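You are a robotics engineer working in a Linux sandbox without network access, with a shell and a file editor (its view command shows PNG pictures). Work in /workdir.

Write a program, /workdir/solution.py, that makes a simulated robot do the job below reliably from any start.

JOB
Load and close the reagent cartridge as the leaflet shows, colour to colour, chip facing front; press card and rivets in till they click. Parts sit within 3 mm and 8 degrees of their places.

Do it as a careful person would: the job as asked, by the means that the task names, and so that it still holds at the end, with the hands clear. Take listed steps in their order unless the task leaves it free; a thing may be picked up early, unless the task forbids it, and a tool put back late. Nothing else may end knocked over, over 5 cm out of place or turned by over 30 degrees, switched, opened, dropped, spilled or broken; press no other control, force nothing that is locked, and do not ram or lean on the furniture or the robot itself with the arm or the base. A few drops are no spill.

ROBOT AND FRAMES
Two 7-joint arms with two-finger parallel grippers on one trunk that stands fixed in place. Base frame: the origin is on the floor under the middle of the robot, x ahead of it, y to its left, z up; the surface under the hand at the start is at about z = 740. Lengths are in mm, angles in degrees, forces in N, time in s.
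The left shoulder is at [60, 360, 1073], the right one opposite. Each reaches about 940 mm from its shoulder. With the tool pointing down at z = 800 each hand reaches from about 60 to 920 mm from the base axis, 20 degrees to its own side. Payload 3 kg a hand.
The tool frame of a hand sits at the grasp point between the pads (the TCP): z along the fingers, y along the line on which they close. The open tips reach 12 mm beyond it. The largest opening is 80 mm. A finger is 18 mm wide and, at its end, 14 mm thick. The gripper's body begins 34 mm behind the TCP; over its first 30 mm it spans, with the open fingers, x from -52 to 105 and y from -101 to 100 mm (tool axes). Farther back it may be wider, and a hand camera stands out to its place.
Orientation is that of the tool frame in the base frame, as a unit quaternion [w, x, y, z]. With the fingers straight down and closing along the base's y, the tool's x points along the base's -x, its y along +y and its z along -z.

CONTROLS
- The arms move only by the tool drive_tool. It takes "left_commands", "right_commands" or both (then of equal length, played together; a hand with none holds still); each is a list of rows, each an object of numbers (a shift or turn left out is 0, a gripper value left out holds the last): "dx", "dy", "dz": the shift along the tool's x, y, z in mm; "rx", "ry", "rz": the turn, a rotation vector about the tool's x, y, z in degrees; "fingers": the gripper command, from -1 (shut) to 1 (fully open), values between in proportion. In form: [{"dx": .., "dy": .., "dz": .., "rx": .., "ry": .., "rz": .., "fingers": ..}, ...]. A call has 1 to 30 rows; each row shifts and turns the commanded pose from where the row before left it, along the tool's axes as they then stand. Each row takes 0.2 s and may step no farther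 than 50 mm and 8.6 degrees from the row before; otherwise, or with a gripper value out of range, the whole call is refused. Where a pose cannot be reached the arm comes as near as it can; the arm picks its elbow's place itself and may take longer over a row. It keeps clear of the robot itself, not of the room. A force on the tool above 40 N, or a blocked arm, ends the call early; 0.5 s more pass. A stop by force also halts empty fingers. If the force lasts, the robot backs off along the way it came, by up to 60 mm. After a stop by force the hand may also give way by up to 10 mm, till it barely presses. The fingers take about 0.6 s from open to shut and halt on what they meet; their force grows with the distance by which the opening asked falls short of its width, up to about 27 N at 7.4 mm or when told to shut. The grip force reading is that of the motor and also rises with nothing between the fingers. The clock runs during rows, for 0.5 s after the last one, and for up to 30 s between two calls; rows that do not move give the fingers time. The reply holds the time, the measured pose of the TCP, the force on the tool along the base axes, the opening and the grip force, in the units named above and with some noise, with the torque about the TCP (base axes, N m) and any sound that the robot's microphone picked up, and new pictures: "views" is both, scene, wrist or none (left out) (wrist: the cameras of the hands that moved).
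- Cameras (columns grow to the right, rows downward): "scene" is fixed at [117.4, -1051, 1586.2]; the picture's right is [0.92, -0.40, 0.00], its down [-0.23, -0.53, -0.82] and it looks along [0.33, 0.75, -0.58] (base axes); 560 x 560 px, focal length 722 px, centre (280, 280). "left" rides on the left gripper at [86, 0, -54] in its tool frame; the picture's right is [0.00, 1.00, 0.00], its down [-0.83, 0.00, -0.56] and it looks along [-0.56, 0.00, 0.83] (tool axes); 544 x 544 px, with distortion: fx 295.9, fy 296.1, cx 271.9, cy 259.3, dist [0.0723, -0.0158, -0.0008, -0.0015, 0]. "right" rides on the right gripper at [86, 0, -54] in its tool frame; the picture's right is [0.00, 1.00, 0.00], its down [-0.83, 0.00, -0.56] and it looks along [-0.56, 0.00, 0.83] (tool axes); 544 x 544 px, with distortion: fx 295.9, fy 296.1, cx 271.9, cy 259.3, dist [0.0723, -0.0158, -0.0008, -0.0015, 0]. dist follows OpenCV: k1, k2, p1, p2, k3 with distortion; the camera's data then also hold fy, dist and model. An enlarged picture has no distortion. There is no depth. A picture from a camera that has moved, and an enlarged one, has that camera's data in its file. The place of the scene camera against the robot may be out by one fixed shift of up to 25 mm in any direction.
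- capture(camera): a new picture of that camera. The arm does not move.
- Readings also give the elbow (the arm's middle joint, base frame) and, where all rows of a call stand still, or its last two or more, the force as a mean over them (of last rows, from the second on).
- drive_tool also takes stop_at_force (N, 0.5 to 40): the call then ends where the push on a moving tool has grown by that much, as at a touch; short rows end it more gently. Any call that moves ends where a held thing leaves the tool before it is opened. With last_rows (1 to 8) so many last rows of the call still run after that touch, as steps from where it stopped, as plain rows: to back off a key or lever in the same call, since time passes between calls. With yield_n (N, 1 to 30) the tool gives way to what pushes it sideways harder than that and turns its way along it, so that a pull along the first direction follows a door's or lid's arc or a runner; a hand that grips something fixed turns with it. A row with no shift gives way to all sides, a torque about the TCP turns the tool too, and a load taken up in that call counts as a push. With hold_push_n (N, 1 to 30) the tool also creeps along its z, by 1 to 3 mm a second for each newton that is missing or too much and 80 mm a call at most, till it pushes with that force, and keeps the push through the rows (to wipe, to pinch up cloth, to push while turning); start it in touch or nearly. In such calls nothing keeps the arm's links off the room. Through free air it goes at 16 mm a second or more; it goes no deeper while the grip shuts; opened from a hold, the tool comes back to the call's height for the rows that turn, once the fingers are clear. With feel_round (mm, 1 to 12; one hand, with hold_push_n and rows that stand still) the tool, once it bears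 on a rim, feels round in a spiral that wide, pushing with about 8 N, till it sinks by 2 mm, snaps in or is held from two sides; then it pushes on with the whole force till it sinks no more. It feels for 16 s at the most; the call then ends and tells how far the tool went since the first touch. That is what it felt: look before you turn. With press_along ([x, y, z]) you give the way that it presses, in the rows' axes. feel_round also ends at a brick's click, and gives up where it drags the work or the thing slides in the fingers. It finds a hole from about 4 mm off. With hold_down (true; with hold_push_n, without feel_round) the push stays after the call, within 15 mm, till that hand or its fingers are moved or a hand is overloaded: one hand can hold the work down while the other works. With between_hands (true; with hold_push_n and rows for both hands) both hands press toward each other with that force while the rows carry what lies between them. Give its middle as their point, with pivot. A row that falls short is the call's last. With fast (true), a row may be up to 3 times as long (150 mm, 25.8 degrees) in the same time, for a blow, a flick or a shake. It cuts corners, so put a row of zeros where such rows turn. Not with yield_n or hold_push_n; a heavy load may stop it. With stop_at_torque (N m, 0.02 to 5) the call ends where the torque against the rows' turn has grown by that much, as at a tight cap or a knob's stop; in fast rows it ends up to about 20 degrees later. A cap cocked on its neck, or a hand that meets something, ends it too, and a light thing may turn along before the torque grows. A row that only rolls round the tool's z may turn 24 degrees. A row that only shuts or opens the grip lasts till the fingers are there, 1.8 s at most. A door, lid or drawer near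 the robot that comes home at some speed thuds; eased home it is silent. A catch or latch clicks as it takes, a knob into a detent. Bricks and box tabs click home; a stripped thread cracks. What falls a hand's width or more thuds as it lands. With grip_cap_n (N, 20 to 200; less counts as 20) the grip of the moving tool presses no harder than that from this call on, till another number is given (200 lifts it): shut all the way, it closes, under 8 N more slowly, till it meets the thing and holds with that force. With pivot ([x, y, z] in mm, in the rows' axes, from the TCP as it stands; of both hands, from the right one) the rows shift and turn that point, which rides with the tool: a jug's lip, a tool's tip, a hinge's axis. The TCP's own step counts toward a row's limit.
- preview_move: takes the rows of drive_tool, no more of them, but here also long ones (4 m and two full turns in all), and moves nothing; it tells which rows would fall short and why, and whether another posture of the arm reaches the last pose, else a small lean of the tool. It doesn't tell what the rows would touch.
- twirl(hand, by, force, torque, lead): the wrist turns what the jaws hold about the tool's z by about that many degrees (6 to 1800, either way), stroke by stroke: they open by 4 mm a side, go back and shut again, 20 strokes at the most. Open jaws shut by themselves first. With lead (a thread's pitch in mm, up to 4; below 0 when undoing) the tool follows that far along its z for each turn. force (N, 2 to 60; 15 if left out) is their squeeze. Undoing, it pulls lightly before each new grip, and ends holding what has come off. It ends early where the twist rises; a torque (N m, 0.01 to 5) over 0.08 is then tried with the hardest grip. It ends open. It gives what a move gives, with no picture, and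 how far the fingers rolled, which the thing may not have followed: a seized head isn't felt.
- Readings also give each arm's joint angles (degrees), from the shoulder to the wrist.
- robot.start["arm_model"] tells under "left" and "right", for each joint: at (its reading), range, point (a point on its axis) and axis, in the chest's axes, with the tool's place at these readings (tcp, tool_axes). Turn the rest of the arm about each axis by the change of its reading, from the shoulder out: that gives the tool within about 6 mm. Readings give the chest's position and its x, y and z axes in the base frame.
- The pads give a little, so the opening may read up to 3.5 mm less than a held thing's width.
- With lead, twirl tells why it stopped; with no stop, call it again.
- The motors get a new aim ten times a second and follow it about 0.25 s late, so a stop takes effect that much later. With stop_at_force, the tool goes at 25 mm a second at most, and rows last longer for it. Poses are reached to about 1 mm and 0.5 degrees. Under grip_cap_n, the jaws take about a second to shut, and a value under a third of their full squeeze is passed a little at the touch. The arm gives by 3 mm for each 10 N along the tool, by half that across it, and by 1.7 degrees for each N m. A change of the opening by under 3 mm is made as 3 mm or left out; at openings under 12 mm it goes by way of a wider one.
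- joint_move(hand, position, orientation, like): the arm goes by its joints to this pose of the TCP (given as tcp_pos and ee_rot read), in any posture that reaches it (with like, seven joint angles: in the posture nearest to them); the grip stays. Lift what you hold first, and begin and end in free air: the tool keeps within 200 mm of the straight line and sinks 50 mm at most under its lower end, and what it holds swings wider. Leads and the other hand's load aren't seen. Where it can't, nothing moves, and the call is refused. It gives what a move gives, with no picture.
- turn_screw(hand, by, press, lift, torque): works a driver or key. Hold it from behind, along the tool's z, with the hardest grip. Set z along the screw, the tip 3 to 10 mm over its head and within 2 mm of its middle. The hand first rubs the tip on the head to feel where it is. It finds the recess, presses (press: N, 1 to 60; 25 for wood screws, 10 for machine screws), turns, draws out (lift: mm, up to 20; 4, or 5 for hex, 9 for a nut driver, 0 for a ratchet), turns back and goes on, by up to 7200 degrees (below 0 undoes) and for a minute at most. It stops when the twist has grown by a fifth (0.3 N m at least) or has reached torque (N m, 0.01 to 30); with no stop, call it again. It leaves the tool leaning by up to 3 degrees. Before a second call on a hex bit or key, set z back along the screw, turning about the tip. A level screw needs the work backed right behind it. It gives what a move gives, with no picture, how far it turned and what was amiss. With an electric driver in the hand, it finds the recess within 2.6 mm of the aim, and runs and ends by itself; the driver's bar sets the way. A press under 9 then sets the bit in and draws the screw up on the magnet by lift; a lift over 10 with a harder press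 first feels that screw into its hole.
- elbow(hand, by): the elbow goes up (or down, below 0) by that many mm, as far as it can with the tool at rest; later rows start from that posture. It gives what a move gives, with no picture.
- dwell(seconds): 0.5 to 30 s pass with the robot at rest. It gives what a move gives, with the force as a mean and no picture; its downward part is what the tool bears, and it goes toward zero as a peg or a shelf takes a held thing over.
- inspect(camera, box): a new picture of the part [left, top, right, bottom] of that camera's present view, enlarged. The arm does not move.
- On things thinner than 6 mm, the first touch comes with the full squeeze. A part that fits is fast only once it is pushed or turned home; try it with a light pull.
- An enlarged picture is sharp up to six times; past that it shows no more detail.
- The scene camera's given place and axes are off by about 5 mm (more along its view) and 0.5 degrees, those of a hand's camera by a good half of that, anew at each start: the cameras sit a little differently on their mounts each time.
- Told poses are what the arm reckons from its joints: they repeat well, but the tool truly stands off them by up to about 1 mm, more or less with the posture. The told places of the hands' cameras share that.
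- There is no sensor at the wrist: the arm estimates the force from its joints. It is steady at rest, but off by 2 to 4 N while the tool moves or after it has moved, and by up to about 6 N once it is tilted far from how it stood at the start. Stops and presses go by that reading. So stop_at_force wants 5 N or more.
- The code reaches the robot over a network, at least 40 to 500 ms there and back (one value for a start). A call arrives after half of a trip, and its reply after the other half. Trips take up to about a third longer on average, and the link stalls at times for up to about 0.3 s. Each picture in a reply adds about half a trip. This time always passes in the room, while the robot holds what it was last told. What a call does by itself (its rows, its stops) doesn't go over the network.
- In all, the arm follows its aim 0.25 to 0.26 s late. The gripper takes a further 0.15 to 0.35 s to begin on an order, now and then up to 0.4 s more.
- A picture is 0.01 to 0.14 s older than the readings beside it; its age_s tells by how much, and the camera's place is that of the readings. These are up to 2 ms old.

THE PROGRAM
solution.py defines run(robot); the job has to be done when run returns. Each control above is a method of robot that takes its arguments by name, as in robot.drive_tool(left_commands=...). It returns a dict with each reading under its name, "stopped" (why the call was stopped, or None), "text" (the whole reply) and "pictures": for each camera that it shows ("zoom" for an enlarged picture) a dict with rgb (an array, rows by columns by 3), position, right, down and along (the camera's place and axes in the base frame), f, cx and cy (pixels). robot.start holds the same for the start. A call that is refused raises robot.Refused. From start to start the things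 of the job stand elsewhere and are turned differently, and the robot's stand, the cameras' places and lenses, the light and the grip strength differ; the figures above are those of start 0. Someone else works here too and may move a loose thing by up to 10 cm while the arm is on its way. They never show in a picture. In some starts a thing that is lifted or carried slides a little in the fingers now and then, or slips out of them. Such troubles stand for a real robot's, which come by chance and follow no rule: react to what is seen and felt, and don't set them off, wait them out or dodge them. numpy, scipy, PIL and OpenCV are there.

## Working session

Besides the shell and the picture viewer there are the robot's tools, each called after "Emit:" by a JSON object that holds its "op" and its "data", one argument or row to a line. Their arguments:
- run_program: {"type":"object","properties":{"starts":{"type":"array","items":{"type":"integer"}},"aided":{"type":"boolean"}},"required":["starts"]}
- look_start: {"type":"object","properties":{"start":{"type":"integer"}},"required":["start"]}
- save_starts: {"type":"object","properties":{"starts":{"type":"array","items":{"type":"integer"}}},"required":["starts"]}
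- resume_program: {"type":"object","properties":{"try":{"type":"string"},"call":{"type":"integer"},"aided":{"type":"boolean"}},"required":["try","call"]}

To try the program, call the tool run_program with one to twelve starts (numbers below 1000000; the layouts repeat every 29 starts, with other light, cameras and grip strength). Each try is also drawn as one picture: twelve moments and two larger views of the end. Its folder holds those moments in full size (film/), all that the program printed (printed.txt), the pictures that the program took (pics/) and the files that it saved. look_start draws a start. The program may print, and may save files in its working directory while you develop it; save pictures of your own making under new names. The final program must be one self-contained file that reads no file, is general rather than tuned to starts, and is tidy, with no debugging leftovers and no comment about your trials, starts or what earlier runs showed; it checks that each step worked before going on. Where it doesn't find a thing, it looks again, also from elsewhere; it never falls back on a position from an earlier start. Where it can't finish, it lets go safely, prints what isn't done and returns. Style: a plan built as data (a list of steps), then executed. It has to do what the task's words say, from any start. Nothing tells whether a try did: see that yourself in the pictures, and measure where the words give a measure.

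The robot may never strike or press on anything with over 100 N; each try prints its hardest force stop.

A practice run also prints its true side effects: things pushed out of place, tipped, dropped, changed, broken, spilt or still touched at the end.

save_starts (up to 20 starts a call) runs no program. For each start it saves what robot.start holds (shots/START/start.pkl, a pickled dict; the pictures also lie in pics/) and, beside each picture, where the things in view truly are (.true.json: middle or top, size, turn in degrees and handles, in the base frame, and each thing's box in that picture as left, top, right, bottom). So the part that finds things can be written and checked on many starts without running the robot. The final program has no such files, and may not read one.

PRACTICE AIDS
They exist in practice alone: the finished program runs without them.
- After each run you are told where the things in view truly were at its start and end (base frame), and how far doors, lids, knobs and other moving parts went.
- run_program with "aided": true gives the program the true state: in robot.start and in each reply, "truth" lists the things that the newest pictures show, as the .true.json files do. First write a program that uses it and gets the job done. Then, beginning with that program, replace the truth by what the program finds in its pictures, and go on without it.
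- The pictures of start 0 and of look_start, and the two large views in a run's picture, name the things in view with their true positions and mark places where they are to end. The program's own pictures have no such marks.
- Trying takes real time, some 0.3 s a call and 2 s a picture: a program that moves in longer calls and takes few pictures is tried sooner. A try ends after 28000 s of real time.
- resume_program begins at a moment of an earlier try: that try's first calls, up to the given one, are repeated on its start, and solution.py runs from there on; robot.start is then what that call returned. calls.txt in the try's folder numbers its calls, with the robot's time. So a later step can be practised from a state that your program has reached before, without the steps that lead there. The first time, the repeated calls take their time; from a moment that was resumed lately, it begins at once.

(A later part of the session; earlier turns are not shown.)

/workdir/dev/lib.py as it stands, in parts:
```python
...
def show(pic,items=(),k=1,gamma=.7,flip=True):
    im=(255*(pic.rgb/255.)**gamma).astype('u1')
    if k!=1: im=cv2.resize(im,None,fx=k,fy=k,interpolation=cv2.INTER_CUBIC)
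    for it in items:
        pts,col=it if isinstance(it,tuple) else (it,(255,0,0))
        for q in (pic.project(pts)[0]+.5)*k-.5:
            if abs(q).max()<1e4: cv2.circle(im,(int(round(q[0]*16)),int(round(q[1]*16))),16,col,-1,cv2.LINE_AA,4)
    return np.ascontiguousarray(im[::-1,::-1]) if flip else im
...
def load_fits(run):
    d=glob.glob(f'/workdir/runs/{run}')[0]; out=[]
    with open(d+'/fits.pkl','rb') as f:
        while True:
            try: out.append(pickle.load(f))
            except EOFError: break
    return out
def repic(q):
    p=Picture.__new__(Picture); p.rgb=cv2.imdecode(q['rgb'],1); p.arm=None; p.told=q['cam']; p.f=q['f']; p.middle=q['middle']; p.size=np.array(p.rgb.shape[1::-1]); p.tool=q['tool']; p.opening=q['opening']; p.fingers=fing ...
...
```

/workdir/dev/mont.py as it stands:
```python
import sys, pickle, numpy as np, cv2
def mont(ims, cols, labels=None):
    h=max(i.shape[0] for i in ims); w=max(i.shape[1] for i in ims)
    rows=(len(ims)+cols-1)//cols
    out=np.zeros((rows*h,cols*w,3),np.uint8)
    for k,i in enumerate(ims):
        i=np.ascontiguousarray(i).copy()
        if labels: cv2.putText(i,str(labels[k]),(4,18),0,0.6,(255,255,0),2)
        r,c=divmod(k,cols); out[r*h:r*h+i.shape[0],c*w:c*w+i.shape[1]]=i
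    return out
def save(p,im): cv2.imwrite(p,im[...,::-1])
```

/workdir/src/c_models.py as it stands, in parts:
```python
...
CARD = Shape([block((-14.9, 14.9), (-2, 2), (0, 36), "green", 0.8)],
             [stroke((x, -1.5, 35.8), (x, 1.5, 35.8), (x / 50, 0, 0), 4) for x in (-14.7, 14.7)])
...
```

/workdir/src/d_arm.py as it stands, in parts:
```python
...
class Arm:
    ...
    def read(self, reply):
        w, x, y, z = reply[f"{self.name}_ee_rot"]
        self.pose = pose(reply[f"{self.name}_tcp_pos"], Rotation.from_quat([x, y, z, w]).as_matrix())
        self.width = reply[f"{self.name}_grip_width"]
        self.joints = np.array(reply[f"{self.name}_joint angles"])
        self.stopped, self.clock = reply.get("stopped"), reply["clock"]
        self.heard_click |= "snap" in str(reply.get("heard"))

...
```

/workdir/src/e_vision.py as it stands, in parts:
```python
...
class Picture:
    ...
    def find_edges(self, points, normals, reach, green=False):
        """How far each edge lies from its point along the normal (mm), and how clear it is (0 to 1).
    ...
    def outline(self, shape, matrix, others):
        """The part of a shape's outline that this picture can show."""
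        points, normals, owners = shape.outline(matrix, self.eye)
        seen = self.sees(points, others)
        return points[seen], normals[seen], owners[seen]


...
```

```bash
cd /workdir && wc -l src/*.py && cat dev/refit.py && cat dev/build.py && cat tests/drops.py && cat tests/trace.py
```

```text
    80 src/a_base.py
   187 src/b_shapes.py
    87 src/c_models.py
   144 src/c_parts.py
   220 src/d_arm.py
   185 src/e_vision.py
   193 src/f_bench.py
   142 src/g_setup.py
   271 src/h_search.py
   112 src/i_watch.py
   252 src/j_plan.py
   215 src/k_handle.py
   100 src/m_run.py
  2188 total
"re-run recorded card fits of the ordinary flow with the present code"
exec(open('/workdir/dev/lib.py').read())
for f in sorted(glob.glob('runs/02[3-9]_*/fits.pkl')):
    run=f.split('/')[1]; o=[]
    for e in load_fits(run):
        if e['shape']!='CARD' or len(o)>3: continue
        p=repic(e['pics'][0]); oth=[Solid(c,None,a) for c,a in e['others']]
        if e['ctx']=='measure_grip':
            part=make_parts()[11]; h=inv(e['guess'])@p.tool; m=Move(0,part,None,Grip(h,4 if p.opening<10 else 30),None,None,held=h); Q=[]; f0=fit
            def fit(*a,**k): r=f0(*a,**k); Q.append(r.quality); return r
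            r=measure_grip(m,p); fit=f0
            o.append('G q%.2f '%Q[0]+('NONE' if r is None else 'd%.1f'%norm((p.tool@inv(r))[:3,3]-e['pose'][:3,3])))
        else:
            r=fit(CARD,e['guess'],[p],spread([3,3,.5],[1,1,4]),oth,(5,3,1.5,.8),slack=.05); o.append('s %.2f d%.1f'%(r.found[0],norm(moved(r.pose,(0,0,30))-moved(e['pose'],(0,0,30)))))
    if o: print(run[:3]+run[9:],' | '.join(o))
"build.py [tail.py]: concatenate src (and a dev tail) into solution.py"
import sys,glob
src=''.join(open(f).read() for f in sorted(glob.glob('/workdir/src/*.py')))
for t in sys.argv[1:]: src+='\n\n'+open(t).read()
open('/workdir/solution.py','w').write(src); compile(src,'s','exec'); print(len(src.splitlines()),'lines')
# dev tail (after trace.py): drops parts on purpose, goes on after failed steps
_RATE={CARDS:1.,TUBES:.7,COVERS:.3,TANKS:.15,VIALS:.3,RIVETS:.3}; _D={'armed':False,'count':{},'rng':None}
PATIENCE=3000; _call=Arm.call
def _dcall(s,rows,**o):
    b=_S['b']
    if _D['armed'] and _S['ctx'][-1:]==['aim'] and s is b.move.arm:
        _D['armed']=False; r=_D['rng']; k=min(int(r.uniform(.25,.9)*(len(rows)-2)),len(rows)-3)
        _call(s,rows[:k]+[dict(x,fingers=min((s.width+7)/40-1,1.)) for x in rows[k:k+3]],**o)
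        _log('DROP',b.move.part.name,'%d/%d'%(k,len(rows)),b.local(moved(s.pose@inv(b.move.held),b.move.part.shape.centre)))
        s.aim=s.pose; s.stopped='stopped: the held thing left the tool'
    else: _call(s,rows,**o)
Arm.call=_dcall
def _arm_drop(r,b,m):
    if _D['rng'] is None: _D['rng']=np.random.default_rng(int(abs(b.frame[1,3])*1000))
    n=_D['count'].get(m.part.name,0); _D['count'][m.part.name]=n+1
    _D['armed']=_D['rng'].random()<_RATE[m.part.kind]*(1 if n==0 else .1)
_wrap('pick',_arm_drop)
_BAD=[]
def print(*a,_p=print,**k):
    if k or not str(a[0]).startswith(('Done','Trying')): _p(*a,**k)
def _soft(f):
    def g(b,*ps):
        ps=[p for p in ps if p not in _BAD]
        try: f(b,*ps)
        except Trouble as e:
            if not ps: raise
            print('FAILED',e); _log('FAILED',e); _BAD.extend(p for p in ps if not is_done(b,p))
    return g
PLAN=[(t,_soft(a),n) for t,a,n in PLAN]
# dev tail: logs calls into trace.txt and fits into fits.pkl
import pickle as _pk, time as _t, functools as _ft
_LOG=open('trace.txt','w'); _FITS=open('fits.pkl','wb'); _S={'b':None,'n':0,'t0':_t.time(),'ctx':[]}
np.set_printoptions(precision=1,suppress=True,linewidth=200)
def _log(*a): print('%4d'%_S['n'],*a,file=_LOG,flush=True)
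def _loc(T):
    b=_S['b']; return 'None' if T is None else '%s t%.1f'%(b.local(T[:3,3]),angle(T[:3,2],UP))
def _safe(f,*a,**k):
    try: f(*a,**k)
    except Exception as e: _log('HOOK ERROR',repr(e))
def _wrap(name,after=None,before=None):
    f=globals()[name]
    @_ft.wraps(f)
    def g(*a,**k):
        if before: _safe(before,*a,**k)
        _S['ctx'].append(name)
        try: r=f(*a,**k)
        except Trouble as e: _log(name,'TROUBLE',e); raise
        finally: _S['ctx'].pop()
        if after: _safe(after,r,*a,**k)
        return r
    globals()[name]=g
_B=Bench.__init__
def _init(s,robot,parts):
    class R:
        def __getattr__(_,k):
            v=getattr(robot,k)
            if k in ('start','Refused'): return v
            def call(**kw):
                _S['n']+=1
                if k=='joint_move':
                    a=s.arms[kw['hand']=='right']; _log('   unwind',a.name,a.joints.round().astype(int),np.round(kw['like']).astype(int))
                try: r=v(**kw)
                except robot.Refused as e: _log('REFUSED',k,e); raise
                if r.get('stopped') or r.get('heard') or 'hold_push_n' in kw or kw.get('stop_at_force')==22:
                    h='left' if 'left_commands' in kw or kw.get('hand')=='left' else 'right'
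                    _log('   .',_S['ctx'][-1:],{x:kw[x] for x in ('hold_push_n','feel_round') if x in kw},s.local(r[h+'_tcp_pos']) if s.frame is not None else '','F',r[h+'_force'],'w',r[h+'_grip_width'],r.get('heard') or '',(r.get('stopped') or '').split('): ')[-1][:40])
                if 'out of reach' in r.get('text',''): _log('   SHORT',_S['ctx'][-1:],[l for l in r['text'].split('\n') if 'out of reach' in l][0].split('(')[-1][:90],r[('left' if 'left_commands' in kw else 'right')+'_joint angles'])
                if r.get('truth'):
                    tr=r['truth']; tr=tr.get('things',tr) if isinstance(tr,dict) else tr
                    _S.setdefault('truth',[]).append((_S['n'],[(t['name'],t['centre']) for t in tr if 'centre' in t]))
                return r
            return call
    _B(s,R(),parts); _S['b']=s
Bench.__init__=_init
def _pp(p): return dict(rgb=cv2.imencode('.jpg',p.rgb,[1,95])[1],told=p.told,f=p.f,middle=p.middle,cam=p.camera,tool=p.tool,opening=p.opening,arm=p.arm.name)
_names={id(v):k for k,v in list(globals().items()) if isinstance(v,Shape)}
def _afit(r,shape,guess,pictures,prior,others=(),*a,**k):
    c=_S['ctx'][-1] if _S['ctx'] else ''
    if c in ('spot_check','measure_grip','measure_seat','inspect_seats'):
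        d=pose_change(guess,r.pose,k['pivot'] if 'pivot' in k else shape.centre); A=pictures[0].tool[:3,:3] if c=='measure_grip' else _S['b'].frame[:3,:3]
        if c=='measure_grip': _S.setdefault('q',[]).append('%.2f'%r.quality); _S['best']=r
        if c=='measure_grip' and len(_S['q'])>1: return
        if c=='measure_grip': pass
        elif c!='inspect_seats' or r.quality<.6: _log('   fit',c,_names[id(shape)],'shown %.2f q %.2f'%(r.shown.sum(),r.found@r.shown/(r.shown.sum()+1e-6)),d[:3]@A,np.degrees(d[3:])@A)
        if c!='inspect_seats' or shape is CARTRIDGE: _pk.dump(dict(n=_S['n'],ctx=c,shape=_names[id(shape)],guess=guess,pose=r.pose,pics=[_pp(p) for p in pictures],others=[(o.corners,o.axes) for o in others if norm(o.centre-guess[:3,3])<o.radius+150],frame=_S['b'].frame),_FITS); _FITS.flush()
_wrap('fit',_afit)
def _amg(r,m,pic):
    d=np.zeros(6) if r is None else pose_change(inv(m.grip.tool),inv(r),moved(m.grip.tool,(0,0,3))); _log('   grip',m.part.name.split()[-1],'NONE' if r is None else '',d[:3],np.degrees(d[3:]),'q',*_S.pop('q'))
_wrap('measure_grip',_amg)
for _n in ('spot_check','measure_seat','pick','aim','push_in','recover','search','review','scan'): _wrap(_n)
_wrap('calibrate',lambda r,arm,shape,*a:_log('calibrate',arm.name,_names[id(shape)],'%.2f'%r[1],r[0][:3,3],'%.2f'%heading(r[0][:,0]),arm.correction[:3,3]))
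_wrap('find_leaflet',lambda r,*a:_log('leaflet',_loc(r)))
_FINDS=open('finds.pkl','wb')
def _bfp(b,pics,levels=(-4,)):
    _S['miss']=[p for p in b.parts if p.pose is None]
    if len(pics)<14 or len(_S['miss'])>12: _pk.dump(dict(n=_S['n'],pics=[_pp(p) for p in pics],levels=levels,frame=b.frame,board=b.board,leaflet=b.leaflet,parts=[(p.pose,p.trace) for p in b.parts],truth=_S.get('truth',[])[-len(pics):]),_FINDS); _FINDS.flush()
def _bnm(b,parts): _pk.dump(dict(n=_S['n'],plan=[p.name for p in parts],frame=b.frame,board=b.board,leaflet=b.leaflet,hands=[a.name for a in b.hands],parts=[(p.pose,p.trace) for p in b.parts]),_FINDS); _FINDS.flush()
_wrap('next_move',None,_bnm)
_wrap('leaning_guesses',None,lambda b,p,pics:_bfp(b,pics)); _wrap('look_closely',lambda r,b,p:_log('CLOSELY',p.name,_loc(p.pose)))
_wrap('find_parts',lambda r,b,pics,levels=0:_log('find_parts',len(pics),'pics;',[(p.name,_loc(p.pose)) for p in _S['miss'] if len(_S['miss'])<6 or p.pose is None],'doubt',[p.name for p in r]),_bfp)
_wrap('examine',lambda r,*a,**k:_S['ctx'][-1:]==['make_sure'] and _log('   sure',[(round(x.evidence),round(x.quality,2)) for x in r]))
_wrap('make_sure'); _wrap('plan_onward',lambda r,b,p,st,*a,**k:len(st)==1 and r and _S['ctx'][-1:]==['carry_out'] and _log('   replan','c%.1f'%r.cost,'SEAT' if r.seats else _loc(r.goal)))
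_tl=lambda m,T:round(angle(-(T@m.grip.tool)[:3,2],UP))
_wrap('carry_out',None,lambda b,m:_log('MOVE',m.part.name,m.arm.name,'c%.1f'%m.cost,'grip',m.part.kind.grips.index(m.grip),'tilt',_tl(m,m.start),_tl(m,m.goal),'from',_loc(m.start),'SEAT' if m.seats else 'to '+_loc(m.goal),'(%ds)'%(_t.time()-_S['t0'])))
_wrap('drag',None,lambda b,m:_log('DRAG',m.part.name,m.arm.name,'c%.1f'%m.cost,_loc(m.start),_loc(m.goal)))
_wrap('lower',lambda r,b,m:_log('   lower',r,'err',(m.arm.pose[:3,3]-(m.goal@m.held)[:3,3])@b.frame[:3,:3],'w',m.arm.width))
_wrap('let_go',lambda r,b,m:m.seats and _log('   misfit',b.misfit(m.part)))
_wrap('press_home',lambda r,b,p:_log('   misfit',b.misfit(p),p.clicked),lambda b,p:_log('PRESS',p.name))
_wrap('inspect_seats',lambda r,b,ps:_log('inspect',' '.join(str(b.misfit(p)) for p in ps)))
```

```bash
cd /workdir && cat src/e_vision.py
```

```text
# ---------------------------------------------------------------- pictures

def camera_pose(data):
    axes = np.transpose([data["right"], data["down"], data["along"]])
    return pose(data["position"], Rotation.from_matrix(axes).as_matrix())


def sample(image, pixels):
    pixels = pixels.astype("f4")
    return cv2.remap(image, pixels[..., 0], pixels[..., 1], cv2.INTER_LINEAR, borderMode=cv2.BORDER_REPLICATE)


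class Picture:
    """A picture without distortion, and where it was taken from."""

    def __init__(self, data, arm=None):
        self.arm, self.told, self.rgb = arm, camera_pose(data), data["rgb"]
        self.f, self.middle = data["f"], np.array([data["cx"], data["cy"]])
        if np.any(data.get("dist", 0)):
            lens = np.array([[self.f, 0, data["cx"]], [0, data["fy"], data["cy"]], [0, 0, 1]])
            self.rgb = cv2.undistort(self.rgb, lens, np.array(data["dist"]))
        self.size = np.array(self.rgb.shape[1::-1])
        self.tool = self.told @ inv(arm.mount) if arm else None
        self.opening = arm.width if arm else None
        self.fingers = fingers(self.tool, arm.width) if arm else []

    @property
    def camera(self):
        return self.told @ self.arm.correction if self.arm else self.told

    @property
    def eye(self):
        return self.camera[:3, 3]

    def project(self, points):
        """Pixels of points, and how many pixels a millimetre covers there."""
        local = (points - self.eye) @ self.camera[:3, :3]
        scale = self.f / np.maximum(local[..., 2], 1e-3)
        return local[..., :2] * scale[..., None] + self.middle, scale

    def shows(self, points, border=3):
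        pixels = self.project(points)[0]
        return ((pixels > border) & (pixels < self.size - 1 - border)).all(-1)

    @cached_property
    def tones(self):
        """The picture with its dark parts spread out."""
        return cv2.GaussianBlur(np.sqrt(self.rgb.astype("f4") + 12) * 16, (0, 0), 0.8)

    @cached_property
    def greens(self):
        """By how much each pixel is more green than red or blue."""
        return cv2.blur(self.rgb[..., 1].astype("f4") - self.rgb[..., ::2].max(2), (3, 3))

    @cached_property
    def grain(self):
        """The change of tone from pixel to pixel where there is no edge."""
        tones = self.tones[::3]
        return 0.25 + float(np.median(norm(tones[:, 2:] - tones[:, :-2], axis=2))) / 2

    def find_edges(self, points, normals, reach, green=False):
        """How far each edge lies from its point along the normal (mm), and how clear it is (0 to 1).

        The outline is first shifted as a whole, so that a point does not settle on a neighbouring edge.
        At the points that are marked as green, only an edge at which green ends counts.
        """
        if not len(points):
            return np.zeros((2, 0))
        pixels, scales = self.project(points)
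        scale = float(np.median(scales))
        across = normals @ self.camera[:3, :2]
        stretch = norm(across, axis=1) / scales
        across = unit(across)
        stride = max(0.5, scale / 12)
        count = int(np.ceil(max(reach * scale, 2) / stride))
        steps = np.arange(-count - 3, count + 4)
        lines = pixels[:, None] + stride * steps[:, None] * across[:, None]
        along = across[:, None, ::-1] * [1, -1] * max(1, 0.35 * scale)
        before, middle, after = (sample(self.tones, lines + side * along) for side in (-1, 0, 1))
        profile = (before + middle + after) / 3
        slope = norm(profile[:, 4:] - profile[:, :-4], axis=2) / (4 * stride)
        slant = norm(after - before, axis=2)[:, 2:-2] / (2 * max(1, 0.35 * scale))
        peaks = (slope[:, 1:-1] >= slope[:, 2:]) & (slope[:, 1:-1] > slope[:, :-2])
        sharp = np.maximum(slope - 0.7 * slant - np.percentile(slope, 10, axis=1)[:, None] * (count > 8), 0)[:, 1:-1]
        clear = sharp ** 2 / (sharp ** 2 + (1.5 * self.grain) ** 2)
        if np.any(green):
            inside, outside = (sample(self.greens, lines[:, 3:-3] + side * scale * across[:, None]) for side in (-1.5, 1.5))
            clear[green] *= np.clip((inside - 1.5 * np.maximum(outside, 0)) / 4, 0, 1)[green]
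        merit = peaks * clear * (1 + 0.15 * np.log1p(sharp / self.grain))

        rows = np.arange(len(points))
        blurred = cv2.GaussianBlur(merit.astype("f4"), (0, 1), max(1.0, count / 6), borderType=cv2.BORDER_CONSTANT)
        grid = np.linspace(-count, count, 15)
        shifts = np.array([(x, y) for x in grid for y in grid if x * x + y * y <= count ** 2])
        places = np.rint(across @ shifts.T).astype(int).clip(-count, count)
        votes = blurred[rows[:, None], places + count].sum(0) * (1 - 0.2 * (shifts ** 2).sum(1) / count ** 2)
        window = np.exp(-0.5 * ((steps[3:-3] - places[:, [votes.argmax()]]) / max(2.0, count / 3)) ** 2)
        best = (merit * window).argmax(1)
        left, top, right = (slope[rows, best + side] for side in (0, 1, 2))
        fine = np.clip(0.5 * (left - right) / np.minimum(left - 2 * top + right, -1e-6), -0.5, 0.5)
        return (best - count + fine) * stride * stretch, (peaks * clear)[rows, best]

    def sees(self, points, others):
        """Whether each point is in the picture, and hidden neither by the solids nor by the hand."""
        seen = self.shows(points)
        seen[seen] = ~hidden(points[seen], self.eye, others + self.fingers)
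        return seen

    def outline(self, shape, matrix, others):
        """The part of a shape's outline that this picture can show."""
        points, normals, owners = shape.outline(matrix, self.eye)
        seen = self.sees(points, others)
        return points[seen], normals[seen], owners[seen]


def robust_solve(rows, offsets, weights, tolerances, information, pull):
    """Least squares with a prior, in which stray edges count little."""
    change = np.zeros(rows.shape[1])
    for slack in (6, 3, 1.5, 1, 1):
        misfit = (rows @ change - offsets) / (slack * tolerances)
        weight = weights / (1 + misfit ** 2) ** 2 / (2 * tolerances) ** 2
        change = np.linalg.solve(rows.T @ (weight[:, None] * rows) + information, rows.T @ (weight * offsets) + pull)
    return change


def pose_change(start, end, pivot):
    """The small shift and turn that take the start to the end, about a point that rides with them."""
    turned_by = np.radians(rotation_vector(end[:3, :3] @ start[:3, :3].T))
    return np.r_[moved(end, pivot) - moved(start, pivot), turned_by]


def spread(shifts, turns, axes=np.eye(3)):
    """The information matrix of a pose that is known to so many mm along and degrees about the axes."""
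    both = np.kron(np.eye(2), axes)
    return both @ np.diag(np.r_[shifts, np.radians(turns)] ** -2.0) @ both.T


@dataclass
class Fit:
    """A fitted pose; for each picture, the share of the outline that it can show and the share of that found."""
    pose: np.ndarray
    shown: np.ndarray
    found: np.ndarray
    evidence: float      # outline points that were found, less those that were missed

    @property
    def quality(self):
        return float(self.found @ self.shown / (self.shown.sum() + 0.1))


def fit(shape, guess, pictures, prior, others=(), reaches=(4, 2, 1, 0.6), slack=0.4, pivot=None, anchor=None):
    """Lay a shape on the edges of the pictures. Each picture may be out of place by about slack."""
    pivot = shape.centre if pivot is None else pivot
    anchor = guess if anchor is None else anchor
    current, drifts = guess, np.zeros((len(pictures), 3))
    information = np.eye(6 + drifts.size) / slack ** 2
    information[:6, :6] = prior
    shown, found = np.zeros((2, len(pictures)))
    green = [index for index, solid in enumerate(shape.solids) if solid.paint == "green"]
    for reach in reaches:
        centre, pieces = moved(current, pivot), []
        shown[:] = found[:] = 0
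        for index, picture in enumerate(pictures):
            points, normals, owners = picture.outline(shape, shift(*drifts[index]) @ current, list(others))
            if len(points) < 6:
                continue
            offsets, clear = picture.find_edges(points, normals, reach, np.isin(owners, green))
            rows = np.zeros((len(points), len(information)))
            rows[:, :3] = rows[:, 6 + 3 * index:9 + 3 * index] = normals
            rows[:, 3:6] = np.cross(points - centre, normals)
            tolerance = np.hypot(0.2 + reach / 8, 0.4 / picture.project(centre)[1])
            pieces.append((rows, offsets, clear, np.full(len(points), tolerance), np.full(len(points), index)))
        if not pieces:
            break
        rows, offsets, clear, tolerances, source = map(np.concatenate, zip(*pieces))
        pull = -information @ np.r_[pose_change(anchor, current, pivot), drifts.ravel()]
        change = robust_solve(rows, offsets, clear, tolerances, information, pull)
        current, drifts = nudged(current, change[:6], centre), drifts + change[6:].reshape(-1, 3)
        agreement = clear * np.exp(-0.5 * ((rows @ change - offsets) / tolerances) ** 2)
        shown = np.bincount(source, minlength=len(pictures)).astype(float)
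        found = np.bincount(source, agreement, len(pictures)) / np.maximum(shown, 1)
    whole = [max(len(shape.outline(current, picture.eye)[0]), 1) for picture in pictures]
    return Fit(current, shown / whole, found, float(shown @ (found - 0.4)))
```

```bash
cd /workdir && cat src/k_handle.py
```

```text
# ---------------------------------------------------------------- handling the parts

def is_holding(arm, hold):
    return arm.is_loaded and 0.4 * hold.width < arm.width < hold.width + 4


def open_round(bench, move, tool, most):
    """Open the fingers as wide as there is room for round the part, by that much more than the least at most."""
    openings = least_opening(move.grip, tool) + np.arange(0, most + 1, 3)
    obstacles = bench.obstacles()
    costs = [crowding(carried(tool[None], points), needs, obstacles)[0] for points, needs in map(hand_skin, openings)]
    move.arm.set_opening(openings[np.argmin(costs)])


def pick(bench, move):
    """Take the part, having made sure that it is still there."""
    part, arm, hold = move.part, move.arm, move.grip
    part.pose = move.start
    open_round(bench, move, part.pose @ hold.tool, 9)
    bench.travel(arm, raised(part.pose @ hold.tool, HOVER))
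    if spot_check(bench, part, arm, spread([4, 4, 0.6], [1, 1, 5])) > 3.5:
        raise Trouble(f"the {part.name} has shifted")
    move.start, move.held = part.pose, hold.tool
    tool = part.pose @ hold.tool
    arm.drive(raised(tool, HOVER - 10))
    if arm.feel(tool) > 2.5:
        part.lose()
        part.mishaps.append((arm, hold))
        raise Trouble(f"the fingers met something on their way to the {part.name}")
    arm.set_opening(0)
    part.lose()
    arm.drive(raised(arm.aim, MARGIN), step=8)
    if not is_holding(arm, hold):
        raise Trouble(f"the fingers are {arm.width:.0f} mm apart where the {part.name} should be between them")


def load_of(move):
    """Points on the held part, in tool axes."""
    return moved(inv(move.held), move.part.shape.skin)


def measure_grip(move, picture):
    """The tool's pose in the axes of the part that it holds, as the picture shows it; None if it does not."""
    shape, tool = move.part.shape, picture.tool
    expected, pads = tool @ inv(move.held), moved(move.held, (0, 0, 3))
    if picture.opening < move.grip.width - 2:
        squash = move.held @ np.diag([1, max(picture.opening / move.grip.width, 0.85), 1, 1]) @ inv(move.held)
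        shape = Shape(shape.at(squash), shape.marks, shape.spacing)

    def fitted(guess, shifts, turns):
        return fit(shape, guess, [picture], spread(shifts, turns, tool[:3, :3]), slack=0.05, pivot=pads)

    best = fitted(expected, [0.8, 0.3, 0.6], [0.6, 1, 0.6])
    shifted = norm(moved(best.pose, pads) - moved(expected, pads)) > 1.6
    if shifted or best.quality < 0.66:
        starts = [tool @ shift(z=slide) @ turn("y", swing) @ inv(move.held)
                  for slide, swing in itertools.product((0, 6, 12), (0, -14, 14))]
        loose = max((fitted(start, [4, 0.5, 4], [1, 8, 1]) for start in starts), key=lambda result: result.quality)
        best = loose if loose.quality > best.quality + 0.1 * (not shifted) else best
    return inv(best.pose) @ tool if best.quality > 0.45 else None


def measure_seat(bench, move, picture):
    """The cartridge's pose as the picture shows it round the seat; the arm's own reckoning counts as well."""
    part, arm = move.part, move.arm
    others = part.shape.at(picture.tool @ inv(move.held))
    shape, others = (BORES, others) if part.kind is RIVETS else (CARTRIDGE, others + bench.loose())
    result = fit(shape, arm.frame, [picture], spread([2, 2, 0.4], [0.1, 0.1, 0.4]), others, (4, 2, 0.7),
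                 slack=0.05, pivot=part.seat[:3, 3])
    return result.pose if result.found[0] > 0.55 else arm.frame


def aim(bench, move):
    """Carry the part to above its goal and measure both; tells whether the grip is still as planned."""
    part, arm = move.part, move.arm
    foot = moved(move.goal, part.shape.corners)[:, 2].min()
    tool = raised(move.goal @ move.held, bench.point(0, 0, POST_TOP)[2] - foot if move.seats else 0)
    if move.seats:
        tool = pose(-36 * tool[:3, 2] * [1, 1, 0]) @ tool
    bench.travel(arm, raised(tool, MARGIN), load_of(move))
    middle, goal = (moved(matrix, part.shape.centre) for matrix in (arm.pose @ inv(move.held), move.goal))
    picture = arm.picture(0.7 * middle + 0.3 * goal, part.shape.radius + 38)
    held = measure_grip(move, picture)
    if held is None:
        return not move.seats
    move.held = held
    if np.any(np.greater(gap(held, move.grip.tool), (2.5, 4))):
        move.grip = Grip(held, move.grip.width)
        return False
    if move.seats:
        move.goal = measure_seat(bench, move, picture) @ inv(bench.frame) @ move.goal
    return True


def lower(bench, move):
    """Bring the part down to its goal, feeling for the hole if it meets a rim; tells whether it got there."""
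    arm, kind, tool = move.arm, move.part.kind, move.goal @ move.held
    above = raised(tool, arm.aim[2, 3] - tool[2, 3])
    deep_enough = tool[2, 3] + (1.8 if move.seats and not kind.catch else 2.9)
    arm.drive(above, None)
    arm.heard_click = False
    arm.feel(tool, step=2.5)
    for options in ({}, {"feel_round": 3}):
        if arm.pose[2, 3] > deep_enough and is_holding(arm, move.grip) and move.seats:
            arm.press(10, rows=4, **options)
    if arm.pose[2, 3] < deep_enough:
        return True
    arm.rise(above[2, 3])
    return False


def push_in(arm):
    """Push till there is a click, harder if need be."""
    for force in (16, 24, 30):
        if not arm.heard_click:
            arm.press(force)


def let_go(bench, move):
    """Open the fingers, draw them up, and see how the part stands. A card that has had a fall is looked at first."""
    part, arm = move.part, move.arm
    in_doubt = part.kind is CARDS and (part.mishaps or move.grip.width > 10)
    if part.kind is CARDS and not in_doubt:
        push_in(arm)
    part.pose, part.clicked = arm.pose @ inv(move.held), arm.heard_click
    open_round(bench, move, arm.pose, 3)
    arm.rise(arm.pose[2, 3] + HOVER)
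    if move.seats and not in_doubt:
        arm.drive(None)
        part.pose = raised(move.goal, -part.kind.catch * part.clicked)
        spot_check(bench, part, arm, spread([1.5, 1.5, 0.05 if part.clicked else 4], [2] * 3))
    else:
        part.lose()
        search(bench, [part])


def carry_out(bench, move):
    """Make a move. If the part will not go where it should, it is set down elsewhere."""
    bench.move = move
    pick(bench, move)
    for count in range(6):
        if aim(bench, move) and lower(bench, move):
            return let_go(bench, move)
        other = plan_onward(bench, move.part, {(move.arm, move.grip): (0, move.start)}, may_seat=count < 2)
        if other is None or not is_holding(move.arm, move.grip):
            break
        move.goal, move.seats = other.goal, other.seats
    raise Trouble(f"the {move.part.name} did not go where it should")


def recover(bench):
    """Leave the hand empty and clear after a move went wrong; what it still holds goes back where it was."""
    move, bench.move = bench.move, None
    if move is None:
        return
    part, arm = move.part, move.arm
    part.mishaps.append((arm, move.grip))
    if part.pose is None and move.held is not None and arm.opening == 0:
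        with suppress(Trouble):
            if arm.is_loaded:
                bench.travel(arm, raised(move.start @ move.held, 25), load_of(move))
        if arm.is_loaded:
            arm.feel(raised(arm.aim, TABLE_HEIGHT - arm.aim[2, 3]), step=3)
        arm.set_opening(arm.width + 7)
        part.trace = arm.pose @ inv(move.held)
    arm.rise(max(arm.pose[2, 3] + 20, CRUISE_HEIGHT + 20))


def drag(bench, move):
    """Lay the shut fingertips lightly on the part and draw it along."""
    part, arm = move.part, move.arm
    bench.move, part.pose = move, move.start
    part.dragged += 1
    arm.set_opening(0)
    bench.travel(arm, raised(part.pose @ move.grip.tool, 50))
    if spot_check(bench, part, arm, spread([4, 4, 0.6], [1, 1, 5])) > 3.5:
        raise Trouble(f"the {part.name} has shifted")
    short = arm.feel(raised(part.pose @ move.grip.tool, -5), force=6, step=2.5)
    pressing = raised(arm.aim, -min(short, 2.5))
    arm.drive(pressing)
    arm.feel(pose(move.goal[:3, 3] - move.start[:3, 3]) @ pressing, force=12, step=3)
    arm.rise(arm.pose[2, 3] + 50)
    part.pose = move.goal
    part.lose()
    search(bench, [part])


def press_home(bench, part):
    """Press on the part's top with shut fingertips till it clicks."""
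    tips = Grip(shift(z=part.shape.corners[:, 2].max() + 12) @ FINGERS_DOWN, 0)
    poses = np.array([bench.frame @ part.seat @ turn("z", spin) for spin in range(0, 360, 30)])
    found = best_of(holds(bench, poses, [(arm, tips) for arm in bench.hands], bench.obstacles(part)), poses)
    move = joined(part, found, found)
    if move is None:
        raise Trouble(f"no hand can press on the {part.name}")
    bench.move, arm = move, move.arm
    arm.set_opening(0)
    bench.travel(arm, raised(move.goal @ tips.tool, 50))
    spot_check(bench, part, arm, spread([2, 2, 2], [3] * 3))
    tool = pose(moved(part.pose, tips.tool[:3, 3]), arm.aim[:3, :3])
    arm.drive(raised(tool, 10))
    arm.heard_click = False
    arm.feel(raised(tool, -2), step=2)
    push_in(arm)
    proud = arm.pose[2, 3] - (move.goal @ tips.tool)[2, 3]
    part.clicked = arm.heard_click or abs(proud) < 1.8
    arm.rise(tool[2, 3] + 50)
    arm.drive(None)
    part.pose = raised(part.pose, proud * (not part.clicked) - bench.misfit(part)[1])
    spot_check(bench, part, arm, spread([1.5, 1.5, 0.05], [2] * 3))
    if not arm.heard_click:
        part.trace = part.pose
        make_sure(bench, part)
```

```bash
cd /workdir && export OMP_NUM_THREADS=1 OPENBLAS_NUM_THREADS=1 && cat dev/lib.py | head -60 && python3 dev/refit.py && grep -n "CARD" src/*.py
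```

```text
"exec the src files into this namespace, with offline helpers"
import sys,glob,pickle,time,os,json
sys.path.insert(0,'/workdir/dev')
from mont import mont,save
for _f in sorted(glob.glob('/workdir/src/*.py')): exec(compile(open(_f).read(),_f,'exec'))
np.set_printoptions(precision=2,suppress=True,linewidth=170)
class FakeRobot:
    class Refused(Exception): pass
    def __init__(s,start): s.start=start
def start_of(n): return FakeRobot(pickle.load(open(f'/workdir/shots/{n}/start.pkl','rb')))
def show(pic,items=(),k=1,gamma=.7,flip=True):
    im=(255*(pic.rgb/255.)**gamma).astype('u1')
    if k!=1: im=cv2.resize(im,None,fx=k,fy=k,interpolation=cv2.INTER_CUBIC)
    for it in items:
        pts,col=it if isinstance(it,tuple) else (it,(255,0,0))
        for q in (pic.project(pts)[0]+.5)*k-.5:
            if abs(q).max()<1e4: cv2.circle(im,(int(round(q[0]*16)),int(round(q[1]*16))),16,col,-1,cv2.LINE_AA,4)
    return np.ascontiguousarray(im[::-1,::-1]) if flip else im
def load_log(s):
    "bench + pictures of the newest collect run of that start"
    f=sorted(glob.glob(f'/workdir/runs/*_start{s}/log.pkl'))[-1]; D=pickle.load(open(f,'rb'))
    b=Bench(FakeRobot(D['start']),[]); b.frame=D['frame']; P={}
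    for e in D['log']:
        a=[a for a in b.arms if a.name==e['arm']][0]; a.width=e['width']
        p=Picture(e['data'],a); p.truth=e['truth']; P.setdefault(e['tag'],[]).append(p)
    return b,P
def load_cal(s):
    b,P=load_log(s); b.frame,b.leaflet,C=pickle.load(open(f'/workdir/tmp/cal{s}.pkl','rb'))
    for a,c in zip(b.arms,C): a.correction=c
    b.board=b.frame
    return b,P
def truths(b,P):
    T={}
    for k in P:
        for p in P[k]:
            tr=p.truth
            if isinstance(tr,dict): tr=tr.get('things',tr)
            for t in tr or []:
                if 'centre' in t and 'shirt' not in t['name']: T[(t['name'],tuple(np.round(np.array(t['centre'])/3)))]=t
    return list(T.values())
def crops(pics,c,r=45,items=(),n=6,size=300,others=()):
    out=[]
    for p in pics:
        if not p.shows(np.array(c,float),10): continue
        q,sc=p.project(np.array(c,float)); k=size/(2*r*sc); M=np.array([[k,0,size/2-k*q[0]],[0,k,size/2-k*q[1]]])
        im=cv2.warpAffine((255*(p.rgb/255.)**.65).astype('u1'),M,(size,size),flags=cv2.INTER_CUBIC)
        for sh,T in items:
            for x in p.project(p.outline(sh,T,list(others))[0])[0]@M[:,:2].T+M[:,2]: cv2.circle(im,(int(x[0]*16),int(x[1]*16)),13,(255,0,0),-1,cv2.LINE_AA,4)
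        out.append(im[::-1,::-1])
    return (out+[np.zeros((size,size,3),'u1')]*n)[:n]
def plan_view(b,pics,k=1.3):
    "ortho mosaic of the bench with the believed parts"
    us,vs=np.arange(-520,520,1/k),np.arange(170,-300,-1/k); pts=moved(b.frame,np.stack(np.meshgrid(us,vs,[0.]),-1)[:,:,0]); im=np.zeros(pts.shape,'u1'); best=np.full(pts.shape[:2],1e9)
    for p in pics:
        d=norm(pts-p.eye,axis=2)+1e9*~p.shows(pts); m=d<best; best[m]=d[m]; im[m]=sample((255*(p.rgb/255.)**.65).astype('u1'),p.project(pts)[0])[m]
    for p in b.parts:
        if p.pose is None: continue
        for s in p.shape.at(p.pose):
            q=(b.local(s.corners)[:,:2]*[1,-1]+[520,170])*k; cv2.polylines(im,[cv2.convexHull(q.astype('i4'))],True,(255,0,0),1)
    return im
0231 s 0.94 d0.1 | G q0.72 d0.0 | s 0.92 d0.0
02311 s 0.94 d0.0 | G q0.71 d0.0 | s 0.92 d0.0
02314 s 0.94 d0.0 | G q0.57 d0.1 | s 0.94 d1.2
02318 s 0.87 d0.0 | s 0.22 d0.8 | s 0.11 d5.2 | s 0.21 d1.0
02320 s 0.93 d0.1 | G q0.66 d0.0 | s 0.95 d0.4 | s 0.90 d0.3
0234 s 0.93 d0.1 | G q0.69 d0.0 | s 0.91 d0.1
0235 s 0.95 d0.0 | G q0.62 d0.0 | s 0.92 d0.1
0238 s 0.90 d0.0 | G q0.59 d0.0 | s 0.90 d0.1
02512 s 0.95 d0.0 | s 0.93 d0.3 | s 0.94 d0.1 | G q0.47 d7.5
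02513 s 0.96 d0.0 | s 0.97 d0.0 | G q0.55 d0.0 | s 0.93 d0.1
02517 s 0.96 d0.0 | G q0.68 d0.0 | s 0.92 d0.0
02521 s 0.91 d0.1 | s 0.93 d0.1 | G q0.56 d6.9 | s 0.89 d0.8
02522 s 0.95 d0.0 | s 0.77 d0.2 | s 0.91 d0.0 | s 0.95 d0.5
02526 s 0.96 d0.0 | s 0.96 d3.0 | G q0.81 d3.9 | s 0.96 d0.1
0253 s 0.95 d0.0 | s 0.66 d1.6 | G q0.71 d0.3 | s 0.76 d0.5
0256 s 0.91 d0.1 | s 0.45 d2.4 | s 0.86 d0.4 | s 0.73 d1.5
02627 s 0.94 d0.0 | G q0.57 d0.0 | s 0.92 d0.1
02715 s 0.95 d0.0 | G q0.60 d0.0 | s 0.94 d0.1
02724 s 0.95 d0.0 | G q0.57 d0.0 | s 0.92 d0.5
02734 s 0.91 d0.5 | G q0.53 d0.0 | s 0.90 d0.0
02745 s 0.89 d0.1 | G q0.46 d0.1 | s 0.87 d0.0
02757 s 0.94 d0.0 | G q0.58 d0.1 | s 0.95 d0.0
02765 s 0.96 d0.0 | G q0.52 d0.1 | s 0.94 d0.1
02819 s 0.94 d0.1 | s 0.44 d0.6 | G q0.48 d11.5 | G q0.72 d0.1
02825 s 0.94 d0.1 | s 0.92 d0.0 | G q0.63 d0.4 | s 0.91 d0.7
02837 s 0.93 d0.1 | s 0.94 d0.1
02838 s 0.94 d0.0 | s 0.89 d0.0 | G q0.55 d0.0 | s 0.89 d0.0
02839 s 0.93 d0.0 | s 0.85 d0.2 | G q0.77 d0.1 | s 0.88 d0.7
02852 s 0.91 d0.0 | G q0.61 d0.0 | s 0.92 d0.1
02919 s 0.91 d0.3 | s 0.89 d0.7 | G q0.51 d2.6 | s 0.96 d0.0
02930 s 0.96 d0.0 | s 0.90 d0.1 | s 0.91 d0.1 | s 0.65 d0.6
02933 s 0.93 d0.1 | s 0.86 d0.4 | s 0.71 d2.8 | s 0.94 d0.5
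02937 s 0.94 d0.1 | s 0.97 d0.0 | G q0.76 d0.1 | s 0.96 d0.3
02943 s 0.94 d0.0 | s 0.95 d0.1 | G q0.59 d5.3 | G q0.82 d0.1
02986 s 0.95 d0.1
src/c_models.py:20:CARD_STAND = (-265, -95)
src/c_models.py:57:CARD = Shape([block((-14.9, 14.9), (-2, 2), (0, 36), "green", 0.8)],
src/c_parts.py:87:CARDS = Kind(CARD, 360, [UPRIGHT, ON_EDGE],
src/c_parts.py:98:             [UPRIGHT, ON_EDGE, inv(ON_EDGE), *(raised(turn("x", -14), 11) @ END_FOR_END)], [shift(*CARD_STAND)], catch=4.5)
src/c_parts.py:103:KINDS = [COVERS, TANKS, VIALS, TUBES, CARDS, RIVETS]
src/c_parts.py:141:            Part("chip card", CARDS, shift(*SLOT, 20)),
src/h_search.py:171:    if kind is CARDS:
src/j_plan.py:132:    if part.kind is not CARDS or abs(goal[2, 2]) < 0.5:
src/j_plan.py:164:            onward[:] = (0.5 if part.kind is CARDS else 1.5) * ONE_HALT
src/k_handle.py:124:    in_doubt = part.kind is CARDS and (part.mishaps or move.grip.width > 10)
src/k_handle.py:125:    if part.kind is CARDS and not in_doubt:
```

```bash
cd /workdir && export OMP_NUM_THREADS=1 OPENBLAS_NUM_THREADS=1 && cat > tmp/cq.py <<'E'
exec(open('/workdir/dev/lib.py').read())
ims=[]
for run in ['027_start45','027_start34','023_start1','025_start12','028_start19','029_start19']:
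    for e in load_fits(run):
        if e['shape']=='CARD' and e['ctx']=='measure_grip':
            p=repic(e['pics'][0]); pts,n,o=p.outline(CARD,e['pose'],[])
            off,cl=p.find_edges(pts,n,.6,np.ones(len(pts),bool)); off0,cl0=p.find_edges(pts,n,.6)
            im=show(p,[(pts[cl>.5],(255,255,255)),(pts[(cl<=.5)&(cl0>.5)],(255,0,0)),(pts[(cl<=.5)&(cl0<=.5)],(0,0,255))])
            ims.append(cv2.resize(im,(520,520))); break
cv2.imwrite('tmp/a.png',np.vstack([np.hstack(ims[:3]),np.hstack(ims[3:6])])[...,::-1])
E
python3 tmp/cq.py
```

```text
(no output)
```

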